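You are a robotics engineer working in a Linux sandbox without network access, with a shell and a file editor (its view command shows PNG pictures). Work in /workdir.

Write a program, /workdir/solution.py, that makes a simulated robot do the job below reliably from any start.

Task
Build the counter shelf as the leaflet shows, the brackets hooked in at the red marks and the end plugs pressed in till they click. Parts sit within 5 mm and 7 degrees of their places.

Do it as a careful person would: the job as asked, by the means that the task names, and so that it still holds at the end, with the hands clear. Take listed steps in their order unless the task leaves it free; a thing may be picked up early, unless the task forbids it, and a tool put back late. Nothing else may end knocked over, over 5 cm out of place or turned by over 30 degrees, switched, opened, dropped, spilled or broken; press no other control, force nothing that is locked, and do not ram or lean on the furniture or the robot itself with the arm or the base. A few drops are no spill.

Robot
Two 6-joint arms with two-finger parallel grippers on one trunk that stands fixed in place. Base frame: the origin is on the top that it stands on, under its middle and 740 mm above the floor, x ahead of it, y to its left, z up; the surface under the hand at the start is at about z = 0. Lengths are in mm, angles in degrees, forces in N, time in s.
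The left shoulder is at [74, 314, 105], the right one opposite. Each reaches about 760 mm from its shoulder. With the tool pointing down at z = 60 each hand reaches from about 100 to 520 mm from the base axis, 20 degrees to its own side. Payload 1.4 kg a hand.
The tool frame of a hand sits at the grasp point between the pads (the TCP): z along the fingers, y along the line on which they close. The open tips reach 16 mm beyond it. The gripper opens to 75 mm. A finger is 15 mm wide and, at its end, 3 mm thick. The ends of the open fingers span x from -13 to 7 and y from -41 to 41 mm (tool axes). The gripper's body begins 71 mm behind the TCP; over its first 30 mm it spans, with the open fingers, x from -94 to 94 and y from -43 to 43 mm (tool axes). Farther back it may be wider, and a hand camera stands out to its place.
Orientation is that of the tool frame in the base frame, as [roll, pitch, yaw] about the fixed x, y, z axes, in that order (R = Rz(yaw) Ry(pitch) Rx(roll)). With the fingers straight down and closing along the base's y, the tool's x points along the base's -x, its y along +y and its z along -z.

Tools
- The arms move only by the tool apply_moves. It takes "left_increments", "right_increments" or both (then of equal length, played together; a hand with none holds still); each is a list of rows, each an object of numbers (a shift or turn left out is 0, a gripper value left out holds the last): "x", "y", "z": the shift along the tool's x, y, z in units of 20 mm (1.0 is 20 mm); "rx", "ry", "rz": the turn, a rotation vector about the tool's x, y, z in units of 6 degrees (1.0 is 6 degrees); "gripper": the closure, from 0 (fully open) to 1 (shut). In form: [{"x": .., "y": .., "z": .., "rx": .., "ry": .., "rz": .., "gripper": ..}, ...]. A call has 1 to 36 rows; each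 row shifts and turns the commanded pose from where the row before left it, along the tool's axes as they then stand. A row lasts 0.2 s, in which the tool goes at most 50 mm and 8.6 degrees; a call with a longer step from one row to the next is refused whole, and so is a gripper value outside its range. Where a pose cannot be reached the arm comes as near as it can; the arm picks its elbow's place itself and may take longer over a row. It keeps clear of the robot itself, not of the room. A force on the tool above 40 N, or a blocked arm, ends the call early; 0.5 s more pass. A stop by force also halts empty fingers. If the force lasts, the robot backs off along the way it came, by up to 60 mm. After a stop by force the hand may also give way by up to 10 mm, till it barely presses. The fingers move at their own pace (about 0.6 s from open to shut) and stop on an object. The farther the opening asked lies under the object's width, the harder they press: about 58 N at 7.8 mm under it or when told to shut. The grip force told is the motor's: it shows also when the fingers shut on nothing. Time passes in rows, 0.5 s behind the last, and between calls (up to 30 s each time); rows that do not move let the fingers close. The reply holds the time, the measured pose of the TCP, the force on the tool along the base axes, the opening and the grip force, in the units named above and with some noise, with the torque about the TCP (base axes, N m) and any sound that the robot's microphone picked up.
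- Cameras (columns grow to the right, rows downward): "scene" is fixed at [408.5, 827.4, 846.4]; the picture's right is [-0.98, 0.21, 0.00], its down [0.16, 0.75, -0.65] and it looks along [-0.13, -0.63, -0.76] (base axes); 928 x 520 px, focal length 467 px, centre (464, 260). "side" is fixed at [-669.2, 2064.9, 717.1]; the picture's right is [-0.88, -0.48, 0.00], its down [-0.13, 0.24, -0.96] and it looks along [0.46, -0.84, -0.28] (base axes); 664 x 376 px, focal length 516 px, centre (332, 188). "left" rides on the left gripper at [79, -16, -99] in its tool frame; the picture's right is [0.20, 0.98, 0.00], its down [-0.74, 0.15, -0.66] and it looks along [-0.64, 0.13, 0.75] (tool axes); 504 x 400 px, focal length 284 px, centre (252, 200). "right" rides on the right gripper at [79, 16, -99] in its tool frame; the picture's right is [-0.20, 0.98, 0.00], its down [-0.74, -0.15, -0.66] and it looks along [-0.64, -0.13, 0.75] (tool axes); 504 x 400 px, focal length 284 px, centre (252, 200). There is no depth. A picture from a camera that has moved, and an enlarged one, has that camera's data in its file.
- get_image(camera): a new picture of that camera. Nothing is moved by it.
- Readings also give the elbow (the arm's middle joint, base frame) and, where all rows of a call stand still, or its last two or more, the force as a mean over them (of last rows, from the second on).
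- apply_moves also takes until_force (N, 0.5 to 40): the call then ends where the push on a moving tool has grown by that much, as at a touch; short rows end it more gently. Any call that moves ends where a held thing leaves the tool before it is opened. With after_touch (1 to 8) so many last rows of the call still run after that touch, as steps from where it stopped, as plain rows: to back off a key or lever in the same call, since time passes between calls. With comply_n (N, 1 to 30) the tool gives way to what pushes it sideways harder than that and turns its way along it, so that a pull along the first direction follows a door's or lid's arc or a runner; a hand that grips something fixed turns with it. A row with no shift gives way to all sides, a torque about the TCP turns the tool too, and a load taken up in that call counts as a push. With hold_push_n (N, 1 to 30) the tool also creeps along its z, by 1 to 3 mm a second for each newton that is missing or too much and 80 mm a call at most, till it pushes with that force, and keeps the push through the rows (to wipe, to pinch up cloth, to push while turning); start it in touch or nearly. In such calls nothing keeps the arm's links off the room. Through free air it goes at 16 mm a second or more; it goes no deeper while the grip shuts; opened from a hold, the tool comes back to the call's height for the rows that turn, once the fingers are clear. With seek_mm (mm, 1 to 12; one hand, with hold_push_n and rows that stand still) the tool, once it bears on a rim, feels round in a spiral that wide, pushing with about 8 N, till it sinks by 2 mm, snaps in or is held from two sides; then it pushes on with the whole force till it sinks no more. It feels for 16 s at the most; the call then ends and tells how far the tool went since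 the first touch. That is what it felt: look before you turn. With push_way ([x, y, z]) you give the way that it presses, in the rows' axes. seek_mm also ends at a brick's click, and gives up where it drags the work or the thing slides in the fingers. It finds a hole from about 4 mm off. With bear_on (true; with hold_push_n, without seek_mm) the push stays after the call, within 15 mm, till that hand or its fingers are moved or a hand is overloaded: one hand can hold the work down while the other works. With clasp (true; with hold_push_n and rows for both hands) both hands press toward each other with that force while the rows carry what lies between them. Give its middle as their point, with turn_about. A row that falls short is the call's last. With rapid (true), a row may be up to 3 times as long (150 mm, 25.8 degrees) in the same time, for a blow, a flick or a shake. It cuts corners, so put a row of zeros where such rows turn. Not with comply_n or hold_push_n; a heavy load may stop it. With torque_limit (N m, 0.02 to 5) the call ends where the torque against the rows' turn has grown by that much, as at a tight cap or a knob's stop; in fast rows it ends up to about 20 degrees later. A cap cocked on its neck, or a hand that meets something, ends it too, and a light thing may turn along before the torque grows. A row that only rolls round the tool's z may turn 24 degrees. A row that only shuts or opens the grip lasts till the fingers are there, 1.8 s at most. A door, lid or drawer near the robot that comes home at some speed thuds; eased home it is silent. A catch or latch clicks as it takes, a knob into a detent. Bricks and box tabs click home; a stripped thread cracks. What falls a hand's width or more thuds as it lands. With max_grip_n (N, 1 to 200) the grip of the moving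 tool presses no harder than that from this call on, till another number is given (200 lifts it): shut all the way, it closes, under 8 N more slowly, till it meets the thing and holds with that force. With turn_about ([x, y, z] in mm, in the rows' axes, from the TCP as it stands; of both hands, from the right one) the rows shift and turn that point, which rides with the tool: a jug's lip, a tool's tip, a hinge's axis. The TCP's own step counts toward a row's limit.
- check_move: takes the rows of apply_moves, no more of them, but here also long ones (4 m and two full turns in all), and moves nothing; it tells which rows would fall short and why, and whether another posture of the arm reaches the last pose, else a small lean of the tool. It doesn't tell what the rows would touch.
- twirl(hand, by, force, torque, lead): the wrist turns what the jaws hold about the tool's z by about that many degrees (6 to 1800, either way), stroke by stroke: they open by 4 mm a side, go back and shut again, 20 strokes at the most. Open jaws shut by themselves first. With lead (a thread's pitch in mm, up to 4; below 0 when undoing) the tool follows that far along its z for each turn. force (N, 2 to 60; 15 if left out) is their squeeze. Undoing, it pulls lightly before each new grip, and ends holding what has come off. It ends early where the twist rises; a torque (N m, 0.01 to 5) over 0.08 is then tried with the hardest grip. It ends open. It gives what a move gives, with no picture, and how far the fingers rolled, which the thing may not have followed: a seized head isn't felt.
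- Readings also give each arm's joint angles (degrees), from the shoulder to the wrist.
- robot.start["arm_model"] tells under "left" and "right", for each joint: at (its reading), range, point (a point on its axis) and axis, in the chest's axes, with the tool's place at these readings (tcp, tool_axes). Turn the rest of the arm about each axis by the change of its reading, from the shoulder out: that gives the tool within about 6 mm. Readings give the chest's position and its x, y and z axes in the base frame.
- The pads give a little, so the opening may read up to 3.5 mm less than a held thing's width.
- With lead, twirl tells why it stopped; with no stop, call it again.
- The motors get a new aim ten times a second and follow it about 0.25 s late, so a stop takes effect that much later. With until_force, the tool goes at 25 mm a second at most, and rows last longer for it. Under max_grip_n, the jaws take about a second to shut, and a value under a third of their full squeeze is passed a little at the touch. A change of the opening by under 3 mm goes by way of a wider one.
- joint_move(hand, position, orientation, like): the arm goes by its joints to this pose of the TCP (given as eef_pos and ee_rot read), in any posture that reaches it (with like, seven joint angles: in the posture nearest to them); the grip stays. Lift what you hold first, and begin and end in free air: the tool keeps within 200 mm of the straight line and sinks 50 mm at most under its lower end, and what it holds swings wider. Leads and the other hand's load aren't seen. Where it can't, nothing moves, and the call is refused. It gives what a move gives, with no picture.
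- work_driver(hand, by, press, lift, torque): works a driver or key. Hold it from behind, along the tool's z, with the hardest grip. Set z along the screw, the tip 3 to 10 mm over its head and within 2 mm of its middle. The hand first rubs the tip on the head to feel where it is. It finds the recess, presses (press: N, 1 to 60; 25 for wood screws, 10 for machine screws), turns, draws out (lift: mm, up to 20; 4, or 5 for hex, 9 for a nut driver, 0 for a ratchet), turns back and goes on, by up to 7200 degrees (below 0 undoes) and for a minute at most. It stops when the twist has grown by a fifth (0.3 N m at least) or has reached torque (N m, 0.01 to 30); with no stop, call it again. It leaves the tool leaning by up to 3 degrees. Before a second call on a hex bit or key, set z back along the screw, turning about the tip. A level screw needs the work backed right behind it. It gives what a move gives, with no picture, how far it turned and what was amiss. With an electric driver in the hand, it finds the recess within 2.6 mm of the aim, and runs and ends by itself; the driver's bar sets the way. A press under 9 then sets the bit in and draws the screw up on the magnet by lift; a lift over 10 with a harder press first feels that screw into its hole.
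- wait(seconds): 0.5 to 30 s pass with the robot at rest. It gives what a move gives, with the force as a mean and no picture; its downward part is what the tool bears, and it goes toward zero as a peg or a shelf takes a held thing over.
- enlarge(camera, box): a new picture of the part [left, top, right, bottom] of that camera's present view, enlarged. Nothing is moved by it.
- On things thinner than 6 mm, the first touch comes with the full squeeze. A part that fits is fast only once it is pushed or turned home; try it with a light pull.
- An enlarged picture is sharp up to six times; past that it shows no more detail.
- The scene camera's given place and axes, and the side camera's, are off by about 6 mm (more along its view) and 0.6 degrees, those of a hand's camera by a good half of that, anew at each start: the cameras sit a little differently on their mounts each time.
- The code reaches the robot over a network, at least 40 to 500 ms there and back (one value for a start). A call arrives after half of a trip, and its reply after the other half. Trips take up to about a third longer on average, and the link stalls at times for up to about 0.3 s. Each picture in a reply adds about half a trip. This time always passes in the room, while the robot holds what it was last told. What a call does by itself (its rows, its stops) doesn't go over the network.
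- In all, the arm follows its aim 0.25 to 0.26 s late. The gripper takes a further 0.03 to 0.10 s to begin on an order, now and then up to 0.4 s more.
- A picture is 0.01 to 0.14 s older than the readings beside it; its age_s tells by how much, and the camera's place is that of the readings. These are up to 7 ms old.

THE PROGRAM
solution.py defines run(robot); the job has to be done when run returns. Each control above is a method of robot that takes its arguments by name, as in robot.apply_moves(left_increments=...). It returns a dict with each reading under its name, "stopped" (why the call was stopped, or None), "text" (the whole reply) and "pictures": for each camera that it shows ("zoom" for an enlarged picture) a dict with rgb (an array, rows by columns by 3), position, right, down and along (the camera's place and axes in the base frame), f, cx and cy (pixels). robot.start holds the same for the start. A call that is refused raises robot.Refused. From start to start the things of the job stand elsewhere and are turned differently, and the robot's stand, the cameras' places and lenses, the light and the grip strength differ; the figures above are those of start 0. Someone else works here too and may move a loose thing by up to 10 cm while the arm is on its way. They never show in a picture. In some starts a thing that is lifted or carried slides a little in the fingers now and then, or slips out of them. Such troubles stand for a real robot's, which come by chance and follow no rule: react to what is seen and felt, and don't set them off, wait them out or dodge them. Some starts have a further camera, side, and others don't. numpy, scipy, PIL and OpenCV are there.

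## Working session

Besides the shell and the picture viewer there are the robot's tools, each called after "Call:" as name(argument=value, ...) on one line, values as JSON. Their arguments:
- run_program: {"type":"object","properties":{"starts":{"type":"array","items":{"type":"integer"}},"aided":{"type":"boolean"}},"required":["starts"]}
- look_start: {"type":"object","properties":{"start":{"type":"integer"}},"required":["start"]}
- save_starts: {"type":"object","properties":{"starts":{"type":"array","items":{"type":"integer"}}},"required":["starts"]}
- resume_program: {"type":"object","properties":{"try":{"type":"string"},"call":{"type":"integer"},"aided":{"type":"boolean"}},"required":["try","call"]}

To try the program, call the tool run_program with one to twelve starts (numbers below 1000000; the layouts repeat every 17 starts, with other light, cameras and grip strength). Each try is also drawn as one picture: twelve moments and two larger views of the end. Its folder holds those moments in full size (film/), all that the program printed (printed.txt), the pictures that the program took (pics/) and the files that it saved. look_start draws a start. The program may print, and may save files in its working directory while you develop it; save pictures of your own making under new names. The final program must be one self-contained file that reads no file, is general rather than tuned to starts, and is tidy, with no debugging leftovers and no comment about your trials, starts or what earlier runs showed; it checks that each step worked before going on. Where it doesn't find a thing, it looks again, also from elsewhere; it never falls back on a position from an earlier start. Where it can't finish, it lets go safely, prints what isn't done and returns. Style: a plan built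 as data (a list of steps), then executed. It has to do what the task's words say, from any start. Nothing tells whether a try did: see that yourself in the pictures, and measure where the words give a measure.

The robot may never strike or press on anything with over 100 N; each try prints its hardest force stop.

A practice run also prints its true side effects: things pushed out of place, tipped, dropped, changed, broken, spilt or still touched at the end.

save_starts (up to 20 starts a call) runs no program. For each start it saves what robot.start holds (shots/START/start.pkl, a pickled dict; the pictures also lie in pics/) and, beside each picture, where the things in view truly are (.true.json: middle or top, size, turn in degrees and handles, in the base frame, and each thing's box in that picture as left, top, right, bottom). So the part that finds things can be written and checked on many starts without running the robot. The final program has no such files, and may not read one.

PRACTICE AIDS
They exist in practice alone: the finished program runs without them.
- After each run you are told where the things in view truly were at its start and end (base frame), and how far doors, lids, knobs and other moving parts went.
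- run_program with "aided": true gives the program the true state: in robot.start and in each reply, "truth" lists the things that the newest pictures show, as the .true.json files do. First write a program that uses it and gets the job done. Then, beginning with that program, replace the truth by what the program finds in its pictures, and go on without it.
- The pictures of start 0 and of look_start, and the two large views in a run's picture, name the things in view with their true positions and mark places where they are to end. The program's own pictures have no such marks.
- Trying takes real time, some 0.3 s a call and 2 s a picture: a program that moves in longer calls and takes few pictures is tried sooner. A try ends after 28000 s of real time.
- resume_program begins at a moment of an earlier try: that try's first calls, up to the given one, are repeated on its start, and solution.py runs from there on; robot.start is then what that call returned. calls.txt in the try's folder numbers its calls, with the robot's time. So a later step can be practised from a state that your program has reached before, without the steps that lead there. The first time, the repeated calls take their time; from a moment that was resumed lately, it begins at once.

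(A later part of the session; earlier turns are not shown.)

```bash
cd /workdir && cat src/f_motion.py && cat src/k_plan.py
```

```text
class Failed(Exception):
    """A step didn't work."""


class Barred(Failed):
    """The robot can't make a move."""


class Lost(Exception):
    """A thing isn't where it was."""


class Arm:
    """One arm: where it is, where it may go, and the calls that move it."""

    def __init__(self, world, name, side):
        self.world, self.name, self.side = world, name, side
        self.shoulder = shift(60, 300 * side, 105.1)
        self.base = Body("base", None, self.shoulder @ shift(1.3, -1.3, -1.2) @ turn(y=-0.96))
        self.links = [Body("link", Shape([rod_piece(*r[1:]) for r in rods(side) if r[0] == k]), parent=self.base) for k in range(5)]
        self.linkage = Linkage(self.base, self.links)
        self.hand = Body(name + " hand", PALM, parent=self.linkage)
        self.fingers = [Body("finger", FINGERS[s], parent=self.hand) for s in (-1, 1)]
        self.wrist = Body("link", Shape([rod_piece(*r[1:]) for r in rods(side) if r[0] == 6]), parent=self.hand)
        self.balls = {}
        for link, a, b, radius in rods(side)[1:]:
            centres = np.linspace(a, b, 2 + int(norm(np.subtract(a, b)) / (0.8 * radius)))
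            self.balls.setdefault(link, []).extend([*c, radius] for c in centres)
        self.balls = {link: grouped(np.array(balls, float)) for link, balls in self.balls.items()}
        self.held, self.rough, self.shut, self.adrift = None, False, False, False
        self.motors, self.command, self.bias, self.carrying = None, None, np.zeros(6), np.zeros(3)
        self.rest = np.array([30 * side, -35, 90, 60, 0, 0.0])
        self.tremor = np.array([side, 1, -1, 1, side, side])
        start, belief = world.robot.start, world.belief
        self.read(start)
        picture = start["pictures"][name]
        self.camera = Body(name, None, inv(self.shoulder @ self.reading) @ camera_pose(picture), self.hand)
        self.lens = Lens(picture, self.camera)
        belief.loosen(self.base, (3.5, 2, 2, 0.25, 0.3, 0.25))
        belief.loosen(self.linkage, (0.3, 0.3, 0.3, 0.5, 1.3, 1.6))
        belief.loosen(self.hand, (0.7, 0.25))
        belief.loosen(self.camera, (3.8, 0.35))
        shared = np.zeros(len(belief.cov))
        shared[belief.own(self.base)][[0, 2]], shared[belief.own(self.linkage)][3] = (13, -2.5), 3.5
        belief.cov += np.outer(shared, shared)

    def read(self, reply):
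        self.reading = inv(self.shoulder) @ shift(*reply[self.name + "_eef_pos"]) @ turn(*reply[self.name + "_ee_rot"])
        told, exact = reply[self.name + "_joint angles"], joints(self.reading)
        told = np.array([-self.side * told[0], told[1], told[3], told[4], self.side * (told[5] - 90), -self.side * told[6]])
        self.motors = exact if abs(exact - told).max() < 0.3 else told
        self.gap, self.force = reply[self.name + "_finger_gap"], np.array(reply[self.name + "_ft_force"])
        if self.command is None:
            self.command = self.reading
        lag = ((self.motors - self.commanded) / friction(self.motors)).clip(-1, 1)
        self.linkage.angles = self.motors + FLEX * gravity(link_frames(self.motors)[0]) + BACKLASH * lag
        self.linkage.displace(self.linkage.errors, 0)
        for finger, s in zip(self.fingers, (-1, 1)):
            finger.local = shift(y=s * self.gap / 2)

    def stirred(self, before):
        """After a move from a posture: what was known of the hand's own small error fades."""
        keep = np.exp(-self.sweep(self.motors, before) / 250) * 0.93
        self.hand.local = blend(np.eye(4), self.hand.local, keep)
        self.world.belief.loosen(self.hand, np.sqrt(1 - keep ** 2) * np.array([0.7, 0.25]), keep=keep)
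        if self.held:
            self.world.belief.loosen(self.held, (0.4, 0.05, 0.4, 0.1, 0.5, 0.1), self.hand.pose)

    @property
    def q(self):
        return self.linkage.angles + self.linkage.errors

    @property
    def commanded(self):
        """The motor angles that the robot was last told."""
        q = joints(self.command)
        return q if np.isfinite(q).all() else self.motors

    @property
    def bodies(self):
        return [self.hand, self.wrist, *self.fingers, *self.links]

    @property
    def other(self):
        return self.world.arms[self.world.arms[0] is self]

    def hand_at(self, T, gap):
        """The hand's bodies as they would stand at a pose."""
        places = [T, T] + [T @ shift(y=s * min(gap, 75) / 2) for s in (-1, 1)]
        return [Body(b.name, b.shape, place) for b, place in zip(self.bodies, places)]

    def ghost(self, q, gap=None):
        """The arm's bodies as they would stand in a posture."""
        frames = self.base.pose @ link_frames(q)[0]
        return self.hand_at(frames[6], self.gap if gap is None else gap) + [Body(b.name, b.shape, T) for b, T in zip(self.links, frames)]

    def posture(self, T):
        return joints(inv(self.base.pose) @ T)

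    def leeway(self, q):
        return leeway(q - self.linkage.errors)

    def hand_balls(self, gap):
        fingers = [moved(shift(y=s * min(gap, 75) / 2), shell(FINGERS[s]))[0] for s in (-1, 1)]
        return np.vstack([self.balls[6], shell(PALM), *fingers])

    def room(self, q, blockers, gap=None, load=None, enough=25.0, hand=True):
        """How far the arm, with a load (groups of balls in the tool frame), stays from the solids and from itself."""
        frames = self.base.pose @ link_frames(q)
        hand = self.hand_balls(self.gap if gap is None else gap) if hand else self.balls[6]
        hand = hand if load is None else np.vstack([hand, load])
        rooms = [clearance(hand, frames[:, 6], blockers, enough)]
        rooms += [clearance(self.balls[k], frames[:, k], blockers, enough) for k in range(1, 5)]
        rooms += [(clearance(balls, np.linalg.solve(frames[:, k], frames[:, 6]), self.links[k].shape.planes) - 5) * enough / 13
                  for k, balls in enumerate((hand, hand, load)) if balls is not None]
        rooms.append(clearance(hand, frames[:, 6], FEET.planes) * enough / 13)
        return np.min(rooms, 0)

    def apart(self, q, ghost, gap, enough=40.0):
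        """How far the arm stays from the other arm's ghost; links count as bulkier than they are, as the robot wants."""
        frames = self.base.pose @ link_frames(q)
        balls = self.hand_balls(gap)
        rooms = [clearance(balls, frames[:, 6], solids(ghost[:4]), enough), clearance(balls, frames[:, 6], solids(ghost[4:]), enough + 22) - 22]
        return np.min(rooms + [clearance(self.balls[k], frames[:, k], solids(ghost), enough + 22) - 22 for k in range(1, 5)], 0)

    def empty(self):
        """Whether the fingers have shut on nothing."""
        return self.gap < 5

    def load(self):
        return moved(self.held.local, shell(self.held.shape))[0] if self.held else None

    def sweep(self, a, b):
        """About how far (mm) the fastest point of the arm goes between postures."""
        return norm((b - a) * (8, 8, 6, 4.5, 3.5, 3.5 if self.held else 2))

    def height(self, q, load):
        """The lowest point of the hand and its load."""
        balls = np.vstack([self.hand_balls(self.gap)] + ([] if load is None else [load])).reshape(-1, 4)
        T = self.base.pose @ tool_pose(q)
        return (T[:, 2, :3] @ balls[:, :3].T - balls[:, 3]).min(1) + T[:, 2, 3]

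    def way_out(self, start, margin):
        """Postures that lead out of a tight place by the roomiest small steps."""
        blockers, load, path = self.world.blockers(self), self.load(), [start]
        for _ in range(30):
            steps = RANDOM.standard_normal((80, 6)) * (1, 1, 1.3, 1.8, 2.2, 3) + 1.5 * (path[-1] - path[-2:][0])
            q = path[-1] + 12 * steps / self.sweep(steps, 0)[:, None]
            room = self.room(q, blockers, None, load, margin + 3) - 99 * ~(leeway(joints(tool_pose(q - self.linkage.errors))) > 1)
            k = (room + 0.1 * self.sweep(q, start) + 0.15 * self.height(q, load)).argmax()
            if room[k] < 0:
                break
            path.append(q[k])
            if room[k] > margin:
                break
        return path

    def route(self, goal, margin):
        """Postures from the present one to the goal."""
        path = self.connect(self.q, goal, margin, 200)
        for margin in (margin, margin - 4, margin - 8):
            if not path:
                head, tail = (self.way_out(q, margin) for q in (self.q, goal))
                path = self.connect(head[-1], tail[-1], margin, 400)
                path = path and head[:-1] + path + tail[-2::-1]
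        if not path:
            raise Failed(f"no free way for the {self.name} arm")
        return path

    def connect(self, start, goal, margin, attempts, high=100):
        """Postures from one to another, joined by free straight stretches that keep high; or None."""
        blockers, load = self.world.blockers(self), self.load()
        ends, lows = self.room([start, goal], blockers, None, load, margin + 3), self.height([start, goal], load)

        def free(a, b):
            q = np.linspace(a, b, 2 + int(self.sweep(a, b) / 12))[1:]
            gone = np.column_stack([self.sweep(q, start), self.sweep(q, goal)])
            bad = self.room(q, blockers, None, load, margin + 3) < np.minimum(margin, (ends + 0.1 * gone).min(1) - 1.5)
            bad |= self.height(q, load) < np.minimum(high, (lows + 0.15 * gone).min(1) - 12)
            bad |= np.isnan(joints(tool_pose(q - self.linkage.errors))[:, 1])
            return q[:np.append(bad, True).argmax()], len(q)

        def joined(a, b):
            q, count = free(a, b)
            return len(q) == count

        if joined(start, goal):
            return [start, goal]
        trees = [[[start]], [[goal]]]
        for attempt in range(attempts):
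            target = start + RANDOM.random() * (goal - start) + (0, -15, -10, 0, 0, 0)
            target = target + RANDOM.standard_normal(6) * (15 + attempt / 10)
            if attempt % 3 == 2:
                tree = trees[1 - attempt % 2]
                target = tree[RANDOM.integers(len(tree))][-1] + RANDOM.standard_normal(6) * (5, 5, 6, 9, 9, 12)
            target = np.clip(target, LOW + 4 + self.linkage.errors, HIGH - 4 + self.linkage.errors)
            found = []
            for tree in (trees if attempt % 2 else trees[::-1]):
                branch = tree[self.sweep(np.array([b[-1] for b in tree]), target).argmin()]
                q, count = free(branch[-1], target)
                if not len(q):
                    break
                tree += [branch + [p] for p in q[::-1][::10]][::-1]
                found.append(len(q) == count)
                target = q[-1]
            if found[1:] == [True]:
                break
        else:
            return None
        path = trees[0][-1] + trees[1][-1][-2::-1]
        for _ in range(14):
            i, j = sorted(RANDOM.integers(len(path) - 1, size=2))
            a, b = (path[k] + RANDOM.random() * (path[k + 1] - path[k]) for k in (i, j))
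            if i < j and joined(a, b):
                path = path[:i + 1] + [a, b] + path[j + 1:]
        return path

    def led(self, aims):
        """The aims, with each joint led by as much as it will trail."""
        lead, result = self.commanded - self.motors, []
        limits = np.linspace(friction(aims[0]), friction(aims[-1]), len(aims))
        for q, step, limit in zip(aims, np.diff(aims, axis=0, prepend=aims[:1]), limits):
            lead = (lead + 2 * step).clip(-limit, limit)
            result.append(q + lead)
        return np.array(result)

    def paced(self, path, mm=35.0, degrees=7.0):
        """The aims for a path, easing in and out, and slow where it is tight."""
        counts = [2 + int(self.sweep(a, b) / 6) for a, b in zip(path, path[1:])]
        postures, aims = (np.vstack(list(map(np.linspace, q, q[1:], counts))) for q in (path, [self.aim(q) for q in path]))
        q = self.led(aims)
        T = tool_pose(q)
        turned = norm(rotvec(T[1:, :3, :3] @ T[:-1, :3, :3].transpose(0, 2, 1)))
        steps = np.max([norm(np.diff(T[:, :3, 3], axis=0)) / mm, turned / degrees, abs(np.diff(q, axis=0)).max(1) / 11], 0)
        steps *= np.interp(self.room(postures[1:], self.world.blockers(self), load=self.load()), (6, 20), (3.5, 1))
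        done = np.r_[0, np.cumsum(steps + 1e-9)]
        pace = np.ones(int(np.ceil(done[-1] + 2.2)))
        pace[[1, -2]], pace[[0, -1]] = 0.65, 0.25
        return np.column_stack([np.interp(np.cumsum(pace) / pace.sum() * done[-1], done, column) for column in q.T])

    def aim(self, q, push=0):
        """The motor angles to command for a posture, bearing the load and pushing at its middle, else at the TCP."""
        frames = link_frames(q)[0]
        point = apply(frames[6] @ self.held.local, self.held.centre) if self.held else frames[6, :3, 3]
        bearing = torques(frames, point, (0, 0, PARTS[self.held.name].weight if self.held else 0))
        pushing = torques(frames, point, np.broadcast_to(push, 3))
        return q - self.linkage.errors - (FLEX + DROOP) * gravity(frames) + GIVE * bearing + (GIVE + FLEX) * pushing

    def rows(self, aims):
        """The rows that command these motor angles, one after the other."""
        rows = []
        for T in tool_pose(np.clip(aims, LOW - 0.8, HIGH + 0.8)):
            step, self.command = inv(self.command) @ T, T
            rows.append(dict(zip(("x", "y", "z", "rx", "ry", "rz"), np.r_[step[:3, 3] / 20, rotvec(step) / 6].tolist())))
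        return rows

    def stand_off(self, T):
        """A pose near T, and in a straight line from it, that leaves room for a coarse move."""
        lengths, ways = np.array([5, 10, 16, 24, 32, 44, 58, 74]), unit(grid(*[(0, -1, 1)] * 3))
        ways = np.vstack([ways, -T[:3, 2]])
        q = self.posture(np.array([[shift(*way * length) @ T for way in ways] for length in lengths]))
        within = self.leeway(q) > 1.5
        room = np.full(within.shape, -99.0)
        room[within] = self.room(q[within], self.world.blockers(self), load=self.load())
        score = np.where(np.minimum.accumulate(room) > room[0, 0] - 0.5, np.minimum(room, 21), -99) - 0.06 * lengths[:, None]
        length, way = np.unravel_index(score.argmax(), score.shape)
        return self.base.pose @ tool_pose(q[length, way]) if score.max() > max(room[0, 0], 0) + 1.5 else T

    def go(self, goal):
        """Moves to a posture by a free way. It may end some millimetres off."""
        if self.room(self.q, self.world.blockers(self), load=self.load())[0] < 14:
            with contextlib.suppress(Barred):
                self.glide(self.stand_off(self.hand.pose), pace=4, strength=1.6, fade=4)
        for margin in (22, 30, 40):
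            with contextlib.suppress(*[Barred] * (margin < 40)):
                self.world.play({self: self.paced(self.route(goal, margin))})
                break
        self.bias *= 0.4
        if self.adrift:
            self.realign()

    def within_range(self, q):
        """The posture nearest to q that the joints allow; the other joints keep the tool's place."""
        over = q - np.clip(q, LOW + self.linkage.errors, HIGH + self.linkage.errors)
        if not abs(over).max() < 8:
            raise Barred(f"out of the {self.name} arm's reach")
        if over.any():
            frames = link_frames(q)[0]
            J = np.linalg.solve(screws(frames[6]), joint_screws(frames)) * np.repeat((1, 1.5), 3)[:, None]
            q = q - over + np.linalg.lstsq(J * (over == 0), J @ over, rcond=None)[0]
        return q

    def line(self, T, push=0, pace=3.0, strength=2.6, fade=10, tremor=1.0):
        """The aims for a straight move that ends with a push. A fading tremor keeps the joints from sticking."""
        start = self.hand.pose
        way = difference(start, T)
        count = int(max(norm(way[:3]), 3 * norm(way[3:])) / pace) + 1
        q = self.posture(np.array([blend(start, T, (k + 1) / count) for k in range(count)]) @ inv(self.hand.local))
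        q = np.array([self.within_range(p) for p in q])
        aims, limit = np.array([self.aim(p, self.carrying) for p in q]), friction(q[-1])
        lead = (1 - 0.4 * tremor) * np.clip(q - self.q, -limit, limit)
        pushing = np.linspace(aims[-1], self.aim(q[-1], self.carrying + push), 5 if np.any(push) else 1)
        aims = np.vstack([aims + lead, pushing[1:], pushing[[-1] * (fade + 1)]])
        size = tremor * np.r_[np.full(len(aims) - fade - 1, min(2.0, strength)), np.linspace(strength, 0.9, fade), 0]
        return aims + self.bias + (size * (-1) ** np.arange(len(aims))[::-1])[:, None] * self.tremor * limit

    def glide(self, T, **options):
        """Moves straight to a pose, with less tremor where there is no room for it. Gives how far off it ends."""
        for tremor in (1.0, 0.6, 0.0):
            with contextlib.suppress(*[Barred] * (tremor > 0)):
                self.world.play({self: self.line(T, tremor=tremor, **options)}, rapid=True)
                return difference(self.hand.pose, T)

    def hover(self, T, **options):
        """Glides to a pose in free air, and aims the better from now on for how far off it ends."""
        miss = self.glide(T, **options)
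        self.learn(T)
        return miss

    def learn(self, T, share=0.45):
        off = np.nan_to_num(self.posture(T @ inv(self.hand.local)) - self.q)
        self.bias = np.clip(0.9 * self.bias + share * off, -2.5, 2.5)

    def set_gap(self, gap):
        if gap == 0 or self.shut or abs(self.gap - gap) > 2:
            self.shut = gap == 0
            if self.sweep(self.commanded, self.aim(self.q)) > 12:
                with contextlib.suppress(Barred):
                    self.world.play({self: self.aim(self.q)[None]}, rapid=True)
            self.world.call("apply_moves", **{self.name + "_increments": [{"gripper": 1 - min(gap, 75) / 75}]})

    def pinch_air(self):
        """Shuts the empty fingers, to press with them."""
        self.set_gap(0)
        self.shut = False

    def realign(self):
        """In free air, makes the robot's commanded pose and the one kept here the same again."""
        command = tool_pose(np.clip(self.aim(self.q), LOW + 1, HIGH - 1))
        T = self.shoulder @ command
        angles = Rotation.from_matrix(T[:3, :3]).as_euler("xyz", degrees=True)
        with contextlib.suppress(Barred):
            if not self.world.call("joint_move", hand=self.name, position=T[:3, 3].tolist(), orientation=angles.tolist())["stopped"]:
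                self.command, self.adrift = command, False
# ---------------------------------------------------------------------------
# The plan
# ---------------------------------------------------------------------------

def in_the_way(world, part):
    """Whether a long part lies so close to another loose one that it had better go first."""
    others = [b for b in world.things if b.name in ("bracket", "board", "rail") and b.name != part.name and not world.is_built(b)]
    return part.name in ("board", "rail") and bool(others) and clearance(shell(part.shape), part.pose, solids(others), 30.0)[0] < 26


def choose(world, step, place, built):
    """The best trip to a place for any of the loose parts."""
    world.set_wall()
    parts = [b for b in world.find(step.kind) if b not in built.values()]
    parts = sorted([b for b in parts if world.holder(b)] or parts, key=lambda b: norm(b.middle - place[:3, 3]) - 1000 * in_the_way(world, b))
    best = Trip(np.inf, np.inf, parts[RANDOM.integers(len(parts))])
    for margin in (11, 5, 0):
        if best.cost > ASIDE - 2:
            world.set_guard(margin)
            for part in parts:
                if best.cost > 1:
                    trip = Journey(world, part, place).best()
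                    note(part.middle, trip.cost, trip.taking, [leg.arm.name for leg in trip.legs])
                    best = min(best, trip._replace(cost=trip.cost - 1.5 * in_the_way(world, part)), key=lambda t: t[:2])
    return best


def fetch(world, trip):
    """Gets a part into the hand that is to fit it, and gives whether it lies there as planned.

    A part that is hard to take is first drawn into the open, and one that can't be brought to its place is set aside.
    """
    part = trip.part
    drawing = trip.taking > 1.9 + 0.25 * world.setbacks and Drags(world, part).best(trip.taking - 0.7)
    if drawing:
        drag(part, *drawing)
    if drawing or not trip.legs:
        raise Lost(part)
    for leg in trip.legs:
        world.mishaps.append(leg)
        planned = take(leg, part)
        world.mishaps.pop()
        if not planned:
            return False
    if trip.place is None:
        set_aside(leg.arm)
        raise Lost(part)
    return True


def fit_part(world, step, built):
    """Brings a part to its place and puts it in, unless one sits there already."""
    supports = [built[name] for name in step.on]
    place = site(step, supports)
    for part in world.find(step.kind):
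        if not world.holder(part) and is_seated(part, place):
            world.belief.attach(part, bearer(supports))
            built[step.name] = part
            return
    trip = choose(world, step, place, built)
    if not fetch(world, trip):
        return
    leg = trip.legs[-1]
    world.mishaps.append(leg)
    fitting = Fitting(leg.arm, step, supports, trip.place)
    fitting.run()
    built[step.name] = trip.part
    if step.kind == "plug" and not any(fitting.press() for _ in range(3)):
        print(f"The {step.name} is in, but no click was heard.")
    for arm in (leg.arm.other, leg.arm):
        park(arm)


# on: the steps whose parts bear this one; offset: its place from them; spots: what to watch, from its place
Step = collections.namedtuple("Step", "name action kind on offset spots", defaults=[(), None, None])
FOOT, HOOKS, STEM = grid(0, 0, 56), grid(0, -5, -15), grid(0, 0, 5)
ENDS, PEGS = grid((-SOCKET_X, SOCKET_X), -10, 5), grid((-PEG_X, PEG_X), 0, 4)
PLAN = [
    Step("plinth", set_plinth, "plinth"),
    Step("left upright", fit_part, "upright", ["plinth"], (-SOCKET_X, SOCKET_Y, PLINTH_TOP), FOOT),
    Step("right upright", fit_part, "upright", ["plinth"], (SOCKET_X, SOCKET_Y, PLINTH_TOP), FOOT),
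    Step("lower left bracket", fit_part, "bracket", ["left upright"], (0, -10, 102), HOOKS),
    Step("lower right bracket", fit_part, "bracket", ["right upright"], (0, -10, 102), HOOKS),
    Step("lower board", fit_part, "board", ["lower left bracket", "lower right bracket"], (0, -50, 0), ENDS),
    Step("lower rail", fit_part, "rail", ["lower board"], (0, HOLE_Y, BOARD), PEGS),
    Step("upper left bracket", fit_part, "bracket", ["left upright"], (0, -10, 230), HOOKS),
    Step("upper right bracket", fit_part, "bracket", ["right upright"], (0, -10, 230), HOOKS),
    Step("upper board", fit_part, "board", ["upper left bracket", "upper right bracket"], (0, -50, 0), ENDS),
    Step("upper rail", fit_part, "rail", ["upper board"], (0, HOLE_Y, BOARD), PEGS),
    Step("left plug", fit_part, "plug", ["left upright"], (0, 0, 280), STEM),
    Step("right plug", fit_part, "plug", ["right upright"], (0, 0, 280), STEM),
]
ATTEMPTS, SETBACKS = 30, 14


def get_ready(world):
    """Lifts the hands clear, and finds how their cameras sit."""
    for arm in world.arms:
        world.play({arm: arm.paced([arm.q, arm.posture(shift(z=45) @ arm.hand.pose)])})
        found = world.find_fingers(arm)
        park(arm)
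        arm.realign()
        if not found:
            world.find_fingers(arm)


def recover(world, lost=(), clear=()):
    """After a mishap: puts down held parts of the kinds to clear and takes free hands away. Gives the parts to seek."""
    lost = list(lost)

    def attempt(action, *arguments):
        try:
            action(*arguments)
        except Failed:
            pass
        except Lost as loss:
            lost.extend(loss.args)

    attempt(lambda: world.call("wait", seconds=0.5))
    for arm in world.arms:
        if arm.held and arm.held.name in clear:
            lost.append(arm.held)
            attempt(set_aside, arm)
    for arm in world.arms:
        if arm.shut and not arm.held:
            attempt(let_go, arm)
    lost = [b for b in world.things if b in lost and not world.holder(b) and not world.is_built(b)]
    for arm in world.arms * 2:
        if not arm.held:
            attempt(park, arm)
    fixtures = [b for b in world.things if b.name in FIXTURES[:3] and b not in lost]
    for eye in (world, *world.arms):
        attempt(world.look, eye, fixtures)
    for part in lost:
        if part in world.things:
            world.remove(part)
    world.lost += lost
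    return lost


def do_step(world, step, built):
    """Tries a step till it is done. Gives whether it is."""
    lost, world.setbacks, world.mishaps = [], 0, []
    for attempt in range(ATTEMPTS):
        note("=====", step.name, attempt)
        try:
            if lost or all(b in built.values() for b in world.find(step.kind)):
                Survey(world).complete()
                lost = []
                for arm in world.arms:
                    park(arm)
            if all(b in built.values() for b in world.find(step.kind)):
                world.setbacks += 3
                raise Failed(f"no {step.kind} is to be seen")
            step.action(world, step, built)
        except (Failed, Lost) as failure:
            note("FAILED", failure)
            world.setbacks += 1
            lost = recover(world, failure.args if isinstance(failure, Lost) else (), ("upright", "rail", "plug") * (world.setbacks % 4 == 0))
        if step.name in built or world.setbacks >= SETBACKS:
            break
    return step.name in built


def run(robot):
    world, built = World(robot), {}
    try:
        get_ready(world)
        all(do_step(world, step, built) for step in PLAN)
    except Failed as failure:
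        print("Stopped:", failure)
    finally:
        recover(world, clear=PARTS)
        undone = [step.name for step in PLAN if step.name not in built]
        print("Not done: " + ", ".join(undone) + "." if undone else "The shelf is built.")
```

```bash
cd /workdir && cat src/c_parts.py && cat dev/h.py
```

```text
# ---------------------------------------------------------------------------
# The kit. In the finished shelf x runs along it, y to its back and z up
# ---------------------------------------------------------------------------

SOCKET_X, SOCKET_Y, PLINTH_TOP = 120.0, 55.0, 17.5
PEG_X, HOLE_Y, BOARD = 85.0, -38.0, 9.2


def plinth_shape():
    pieces, marks = [(box(170, 85, (0, PLINTH_TOP)), WOOD, 1)], []
    for x in (-SOCKET_X, SOCKET_X):
        socket = layers((18.5, 15.35, PLINTH_TOP), (18.5, 15.35, 66.1), (17.4, 14.25, 68.6))
        pieces.append((socket + (x, SOCKET_Y, 0), GREY, 0))
        marks.append((patch(14.4, 11.4, (68.6, 68.6)) + (x, SOCKET_Y, 0), (0, 0, 1), None))
    return Shape(pieces, marks)


def upright_shape():
    """Its origin is the middle of its foot."""
    marks = [(patch(10.6, 7.6, (280, 280)), (0, 0, 1), None)]
    for s in (-1, 1):
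        marks += [(patch((3.3 * s, 7.7 * s), (-10, -10), (z, z + 18)), (0, -1, 0), None) for z in range(62, 223, 32)]
        for z in (62, 190):
            marks += [(patch((8.1 * s, 13.1 * s), (-10, -10), (z, z + 50)), (0, -1, 0), RED),
                      (patch((13.1 * s, 13.1 * s), (-10, 4), (z, z + 50)), (s, 0, 0), RED)]
    return Shape([(layers((11.5, 8.5, 0), (13.1, 10, 3), (13.1, 10, 280)), GREY, 0)], marks)


def bracket_shape():
    """Its origin is the top of its heel."""
    pieces = [(prism((-6.8, 6.8), [(0, 0), (0, -48), (-12, -48), (-106, -14), (-106, 0)]), GREY, 0),
              (box(6.8, (-106, -100), (0, 6)), GREY, 0)]
    hook = [(3.7, -2), (8, -2), (9.5, -3.5), (9.5, -12.4), (8, -13.9), (5.2, -13.9), (3.7, -12.4)]
    for z, x in itertools.product((0, -32), ((4.2, 6.8), (-6.8, -4.2))):
        pieces += [(box(x, (0, 3.7), (z - 8, z - 2)), GREY, 0), (prism(x, hook) + (0, 0, z), GREY, 0)]
    return Shape(pieces)


def board_shape():
    """Its origin is the middle of its underside."""
    pieces, marks = [(box(160, 48, (0, BOARD)), WOOD, 0.5)], []
    for s in (-1, 1):
        pieces.append((layers((4, (-28, 30), 0), (2, (-26, 28), -6)) + (106 * s, 0, 0), WOOD, 0))
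        marks += [(ring(PEG_X * s, HOLE_Y, z, 4.2), (0, 0, z - 5), None) for z in (0, BOARD)]
    return Shape(pieces, marks)


def rail_shape():
    """Its origin is the middle of its underside."""
    pieces = [(box(120, 6, (0, 20)), GREEN, 1)]
    for x in (-PEG_X, PEG_X):
        pieces += [(np.vstack([ring(x, 0, 0, 3.2, 6), ring(x, 0, -4.5, 3.2, 6)]), GREEN, 0),
                   (np.vstack([ring(x, 0, -4.5, 3.2, 6), ring(x, 0, -8, 1.5, 6)]), GREEN, 0)]
    return Shape(pieces)


def plug_shape():
    """Its origin is the middle of its head's underside."""
    return Shape([(box(12.9, 9.9, (0, 14)), GREY, 1.5), (layers((9.5, 6.5, 0), (9.5, 6.5, -8), (8.3, 5.3, -10)), GREY, 0)])


def tray_shape(side):
    """Its y runs away from the robot; side is 1 for the left tray and -1 for the right one."""
    boxes = [box(110, 170, (0, 8))]
    for s in (-1, 1):
        boxes += [box((107 * s, 110 * s), 170, (8, 15)), box(107, (167 * s, 170 * s), (8, 15)),
                  box((25 + 3.6 * s, 25 + 7.4 * s), (-80, 120), (8, 18)), box((-95, -61), (95 * s, 105 * s), (8, 18)),
                  box((78 + 5.5 * s, 78 + 9.3 * s), 60, (8, 30))]
        boxes += [box((-25 + 7.2 * s, -25 + 11 * s), (y - 53, y - 23), (8, 28)) for y in (0, 155)]
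    boxes += [box((-34, -16), (y - 136, y - 124), (8, 41)) for y in (0, 155)]
    return Shape([(corners * (-side, 1, 1), GREY, 0.7) for corners in boxes])


def leaflet_shape():
    return Shape([(prism((-210, 210), [(-96.5, 0), (96.5, 0), (39, 265), (37, 265)]), GREY, 0)])


SHAPES = {"plinth": plinth_shape(), "upright": upright_shape(), "bracket": bracket_shape(), "board": board_shape(),
          "rail": rail_shape(), "plug": plug_shape(), "left tray": tray_shape(1), "right tray": tray_shape(-1),
          "leaflet": leaflet_shape()}


def flips(height, turns=(0, 180)):
    """The half turns that leave a part of this height in much the same space."""
    return [shift(z=height / 2) @ turn(x=x) @ turn(z=z) @ shift(z=-height / 2) for x in (0, 180) for z in turns]


FLIPS = {"board": flips(BOARD), "upright": flips(280), "rail": flips(20, [0])}
TRAYS = ("left tray", "right tray")
FIXTURES = ("plinth", *TRAYS, "leaflet")


def grid(*ranges):
    return np.array(list(itertools.product(*map(np.atleast_1d, ranges))), float)


# weight: N; grips: (axis to close along, width, points for the pads); flats: (way to close along, width, middle, height) for
# pinching it where it lies flat; turns: about z, those that leave it the same; keys: the points that must line up, to
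# within slack; way: its offsets from its place, from free air on, each with the push (N) at its end and how near to it
# the keys must come; caught: from this near to its place it would drag the shelf along if pulled out
Part = collections.namedtuple("Part", "weight grips flats turns keys slack way caught", defaults=[(), (0,), None, None, None, 0])
PARTS = {
    "plinth": Part(7, [(axis, width, grid((-SOCKET_X, SOCKET_X), SOCKET_Y, 52)) for axis, width in ((0, 37), (1, 30.7))]),
    "upright": Part(2.2, [(0, 26.2, grid(0, 0, range(80, 221, 20))), (1, 20, grid(0, 0, range(80, 221, 35)))], (), (0,),
                    grid((-13, 13), 0, (0, 30)), (1.5, 1.5, 7),
                    [((0, 0, 62), 0, 0), ((0, 0, 38), (0, 0, -0.5), 8), ((0, 0, 0), (0, 0, -4), 3.5)], 36),
    "bracket": Part(0.7, [(0, 13.6, grid(0, range(-96, -5, 10), (-6, -13))), (2, 48, grid((-7, 0, 7), (-7, -4), -24))],
                    [((0, 0.17, 0.98), 52.3 + 0.362 * y, (0, y, -26.2 - 0.181 * y), 13.6) for y in range(-90, -19, 10)], (0,),
                    grid(0, 9, (-8, -40)), (0.7, 3, 1.8),
                    [((0, -15, 9), 0, 0), ((0, 0, 9), (0, 1, 0), 4), ((0, 0, 0), (0, 0.5, -4), 3)]),
    "board": Part(1.8, [(2, BOARD, np.vstack([grid(range(-75, 76, 25), (-34, -24, 24, 34), 4.6), grid((-145, 145), (-34, -15, 10), 4.6)]))],
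                  (), (0,), grid((-120, 120), (-48, 48), 0), (2.5, 3, 5),
                  [((0, -7, 17), 0, 0), ((0, 0, 15), (0, 1.3, 0), 7), ((0, 0, 0), (0, 1.2, -2.5), 3.8)]),
    "rail": Part(0.5, [(1, 12, grid(range(-60, 61, 20), 0, (12, 15))), (2, 20, grid(range(-50, 51, 25), (-7, 0, 7), 10))],
                 [((0, 0, 1), 20, (x, 0, 10), 12) for x in (-55, 0, 55)], (0, 180),
                 grid((-PEG_X, PEG_X), 0, -8), (1.3, 1.3, 3.5),
                 [((0, 0, 14), 0, 0), ((0, 0, 0), (0, 0, -3), 2.5)]),
    "plug": Part(0.1, [(0, 25.8, grid(0, (-3, 0, 3), (9, 12, 15))), (1, 19.8, grid((-4, 0, 4), 0, (9, 12, 15))),
                       (0, 19, grid(0, 0, -13)), (1, 13, grid(0, 0, -13))], (), (0, 180),
                 grid((-8, 8), 0, -10), (1.1, 1.1, 3),
                 [((0, 0, 15), 0, 0), ((0, 0, 2), (0, 0, -2), 3)]),
}
# dev harness: builds prog from src, logs to log.txt, saves overlays and checkpoints
import os
os.environ['OMP_NUM_THREADS']='1'
import sys,json,pickle,time,glob,traceback,types
prog=types.ModuleType('prog');sys.modules['prog']=prog
for _f in sorted(glob.glob('/workdir/src/[a-y]_*.py')): exec(compile(open(_f).read(),_f,'exec'),prog.__dict__)
globals().update({k:v for k,v in prog.__dict__.items() if not k.startswith('__')})
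cv2.setNumThreads(1)
_l=open('/workdir/dev/lib.py').read();exec(_l[_l.index('np.set_print'):])
START=int(os.getcwd().split('start')[-1]) if 'start' in os.getcwd() else 0
LOG=open('log.txt','a',buffering=1);TXT=open('text.txt','a',buffering=1);TRU=open('truth.txt','a',buffering=1);ST=dict(calls=0,clock=0,pic=0,cpu=time.process_time())
def fmt(w):
    if isinstance(w,(float,np.floating)): return f'{w:.2f}'
    if isinstance(w,np.ndarray): return '['+' '.join(f'{v:.1f}' for v in w.ravel())+']'
    return str(w)
def note(*w): print(f"{ST['clock']:5.0f} c{ST['calls']}",*map(fmt,w),file=LOG)
prog.note=note;Body.strayed=False
class Proxy:
    def __init__(s,r): s.r=r;s.start=r.start;s.Refused=r.Refused;s.last=r.start
    def __getattr__(s,n):
        def f(**k):
            if ST['clock']>ST.get('cap',2300): raise TimeoutError('cap')
            ST['calls']+=1;r=getattr(s.r,n)(**k);ST['clock']=r.get('clock',ST['clock']);s.last=r
            print(ST['calls'],n,r['text'].replace('\n',' | '),file=TXT)
            if 'out of reach' in r['text'] or (n=='check_move' and 'short' in r['text'] and not globals().get('re')): note('REACH',n,[l[:200] for l in r['text'].split('\n') if 'reach' in l or 'short' in l])
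            if 'truth' in r: print(ST['calls'],json.dumps([(t['name'],t.get('centre'),t.get('yaw'),t.get('tilt')) for t in r['truth']]),file=TRU)
            if r.get('stopped'): note('STOPPED',n,r['stopped'])
            for ln in r['text'].split('\n'):
                if any(w in ln.lower() for w in('click','thud','sound','crack')): note('SOUND',ln[:150])
            return r
        return f
_fit=Belief.fit;SEEN=[]
def fit(self,view,bodies,*a,**k):
    o=_fit(self,view,bodies,*a,**k);SEEN.extend(o);return o
Belief.fit=fit
def overlay(view,outl,tag=''):
    ST['pic']+=1;im=draw(view,outl);os.makedirs('o',exist_ok=True)
    cv2.imwrite(f"o/{ST['pic']:03}r.jpg",view.rgb[:,:,::-1].astype(np.uint8),[1,96]);pickle.dump(dict(f=view.f,c=view.centre,C=view.camera.pose,b=[(o.body.name,o.body.pose) for o in outl]),open(f"o/{ST['pic']:03}.pkl",'wb'))
    cv2.putText(im,f"{ST['pic']} {view.camera.name} {tag}",(4,14),0,.5,(255,255,0),1);cv2.imwrite(f"o/{ST['pic']:03}.jpg",im[:,:,::-1],[1,90])
_dig=World.digest
def digest(self,eye,view,wanted=(),*a,**k):
    SEEN.clear();t=time.process_time();seen=_dig(self,eye,view,wanted,*a,**k);overlay(view,SEEN)
    note(f"  pic{ST['pic']}",view.camera.name,f'{time.process_time()-t:.1f}s',' '.join(f"{'*' if o.body in wanted else ''}{o.body.name[:3]}{support([o]):.1f}" for o in SEEN),*['MISS '+b.name for b in wanted if b not in seen])
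    return seen
World.digest=digest
_play=World.play;REC=[]
def play(self,aims,**k):
    try: _play(self,aims,**k)
    finally:
        for a,x in aims.items():
            REC.append((ST['calls'],a.name,a.held and a.held.name,bool(k.get('rapid')),x[-1],a.motors,a.force,a.held and a.held.local))
            note('    mv',a.name[0],len(x),'lag',a.motors-x[-1],'F',a.force)
World.play=play
NAMED={**{('S',k):v for k,v in SHAPES.items()},**{('F',k):v for k,v in FINGERS.items()},('P',0):PALM};IDS={id(v):k for k,v in NAMED.items()}
def save(name,*state):
    class P(pickle.Pickler):
        def persistent_id(s,o): return ('R',0) if isinstance(o,Proxy) else IDS.get(id(o))
    P(open(f'ck_{name}.pkl','wb')).dump((dict(ST),state));note('CHECKPOINT',name,'cpu',time.process_time()-ST['cpu'])
def restore(path,robot):
    class U(pickle.Unpickler):
        def persistent_load(s,k): return robot if k==('R',0) else NAMED[k]
    st,state=U(open(path,'rb')).load();st.pop('cpu');ST.update(st);return state
_step=prog.do_step
def do_step(W,step,built):
    save(PLAN.index(step),W,built);return _step(W,step,built)
prog.do_step=do_step
_rec=prog.recover
def recover(W,*a,**k):
    e=sys.exc_info()[1]
    if e: note('   why',type(e).__name__,[getattr(x,'name','') for x in e.args],[f.name for f in traceback.extract_tb(e.__traceback__)][1:])
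    return _rec(W,*a,**k)
prog.recover=recover
def compare(W):
    tb=truth_bodies(json.load(open(f'/workdir/shots/truth{START%17}.json')));out=[]
    for b in W.things:
        o=min([t for t in tb if t.name==b.name] or [b],key=lambda t:norm(t.middle-b.middle))
        out.append(f"{b.name[:3]}{norm(o.middle-b.middle):.0f}/{min(norm(rotvec(inv(o.pose@turn(z=a))@b.pose)) for a in (PARTS[b.name].turns if b.name in PARTS else (0,))):.0f}")
    note('COMPARE',*out)
_comp=Survey.complete
def complete(S,*a,**k):
    t=time.process_time();first=not S.world.things;r=_comp(S,*a,**k);note('SURVEY rounds',S.round+1,'missing',S.missing(),'cpu',time.process_time()-t)
    if first: compare(S.world)
    return r
Survey.complete=complete
def resume(robot,path):
    W,built=restore(path,robot)
    try: all(do_step(W,s,built) for s in PLAN if s.name not in built)
    finally: recover(W,clear=PARTS)
def main(robot): prog.run(robot)
def run(robot):
    try: main(Proxy(robot))
    except Exception: note(traceback.format_exc())
    import resource
    pickle.dump(REC,open('rec.pkl','wb'));note('END cpu',time.process_time()-ST['cpu'],'MB',resource.getrusage(0).ru_maxrss//1024)
```

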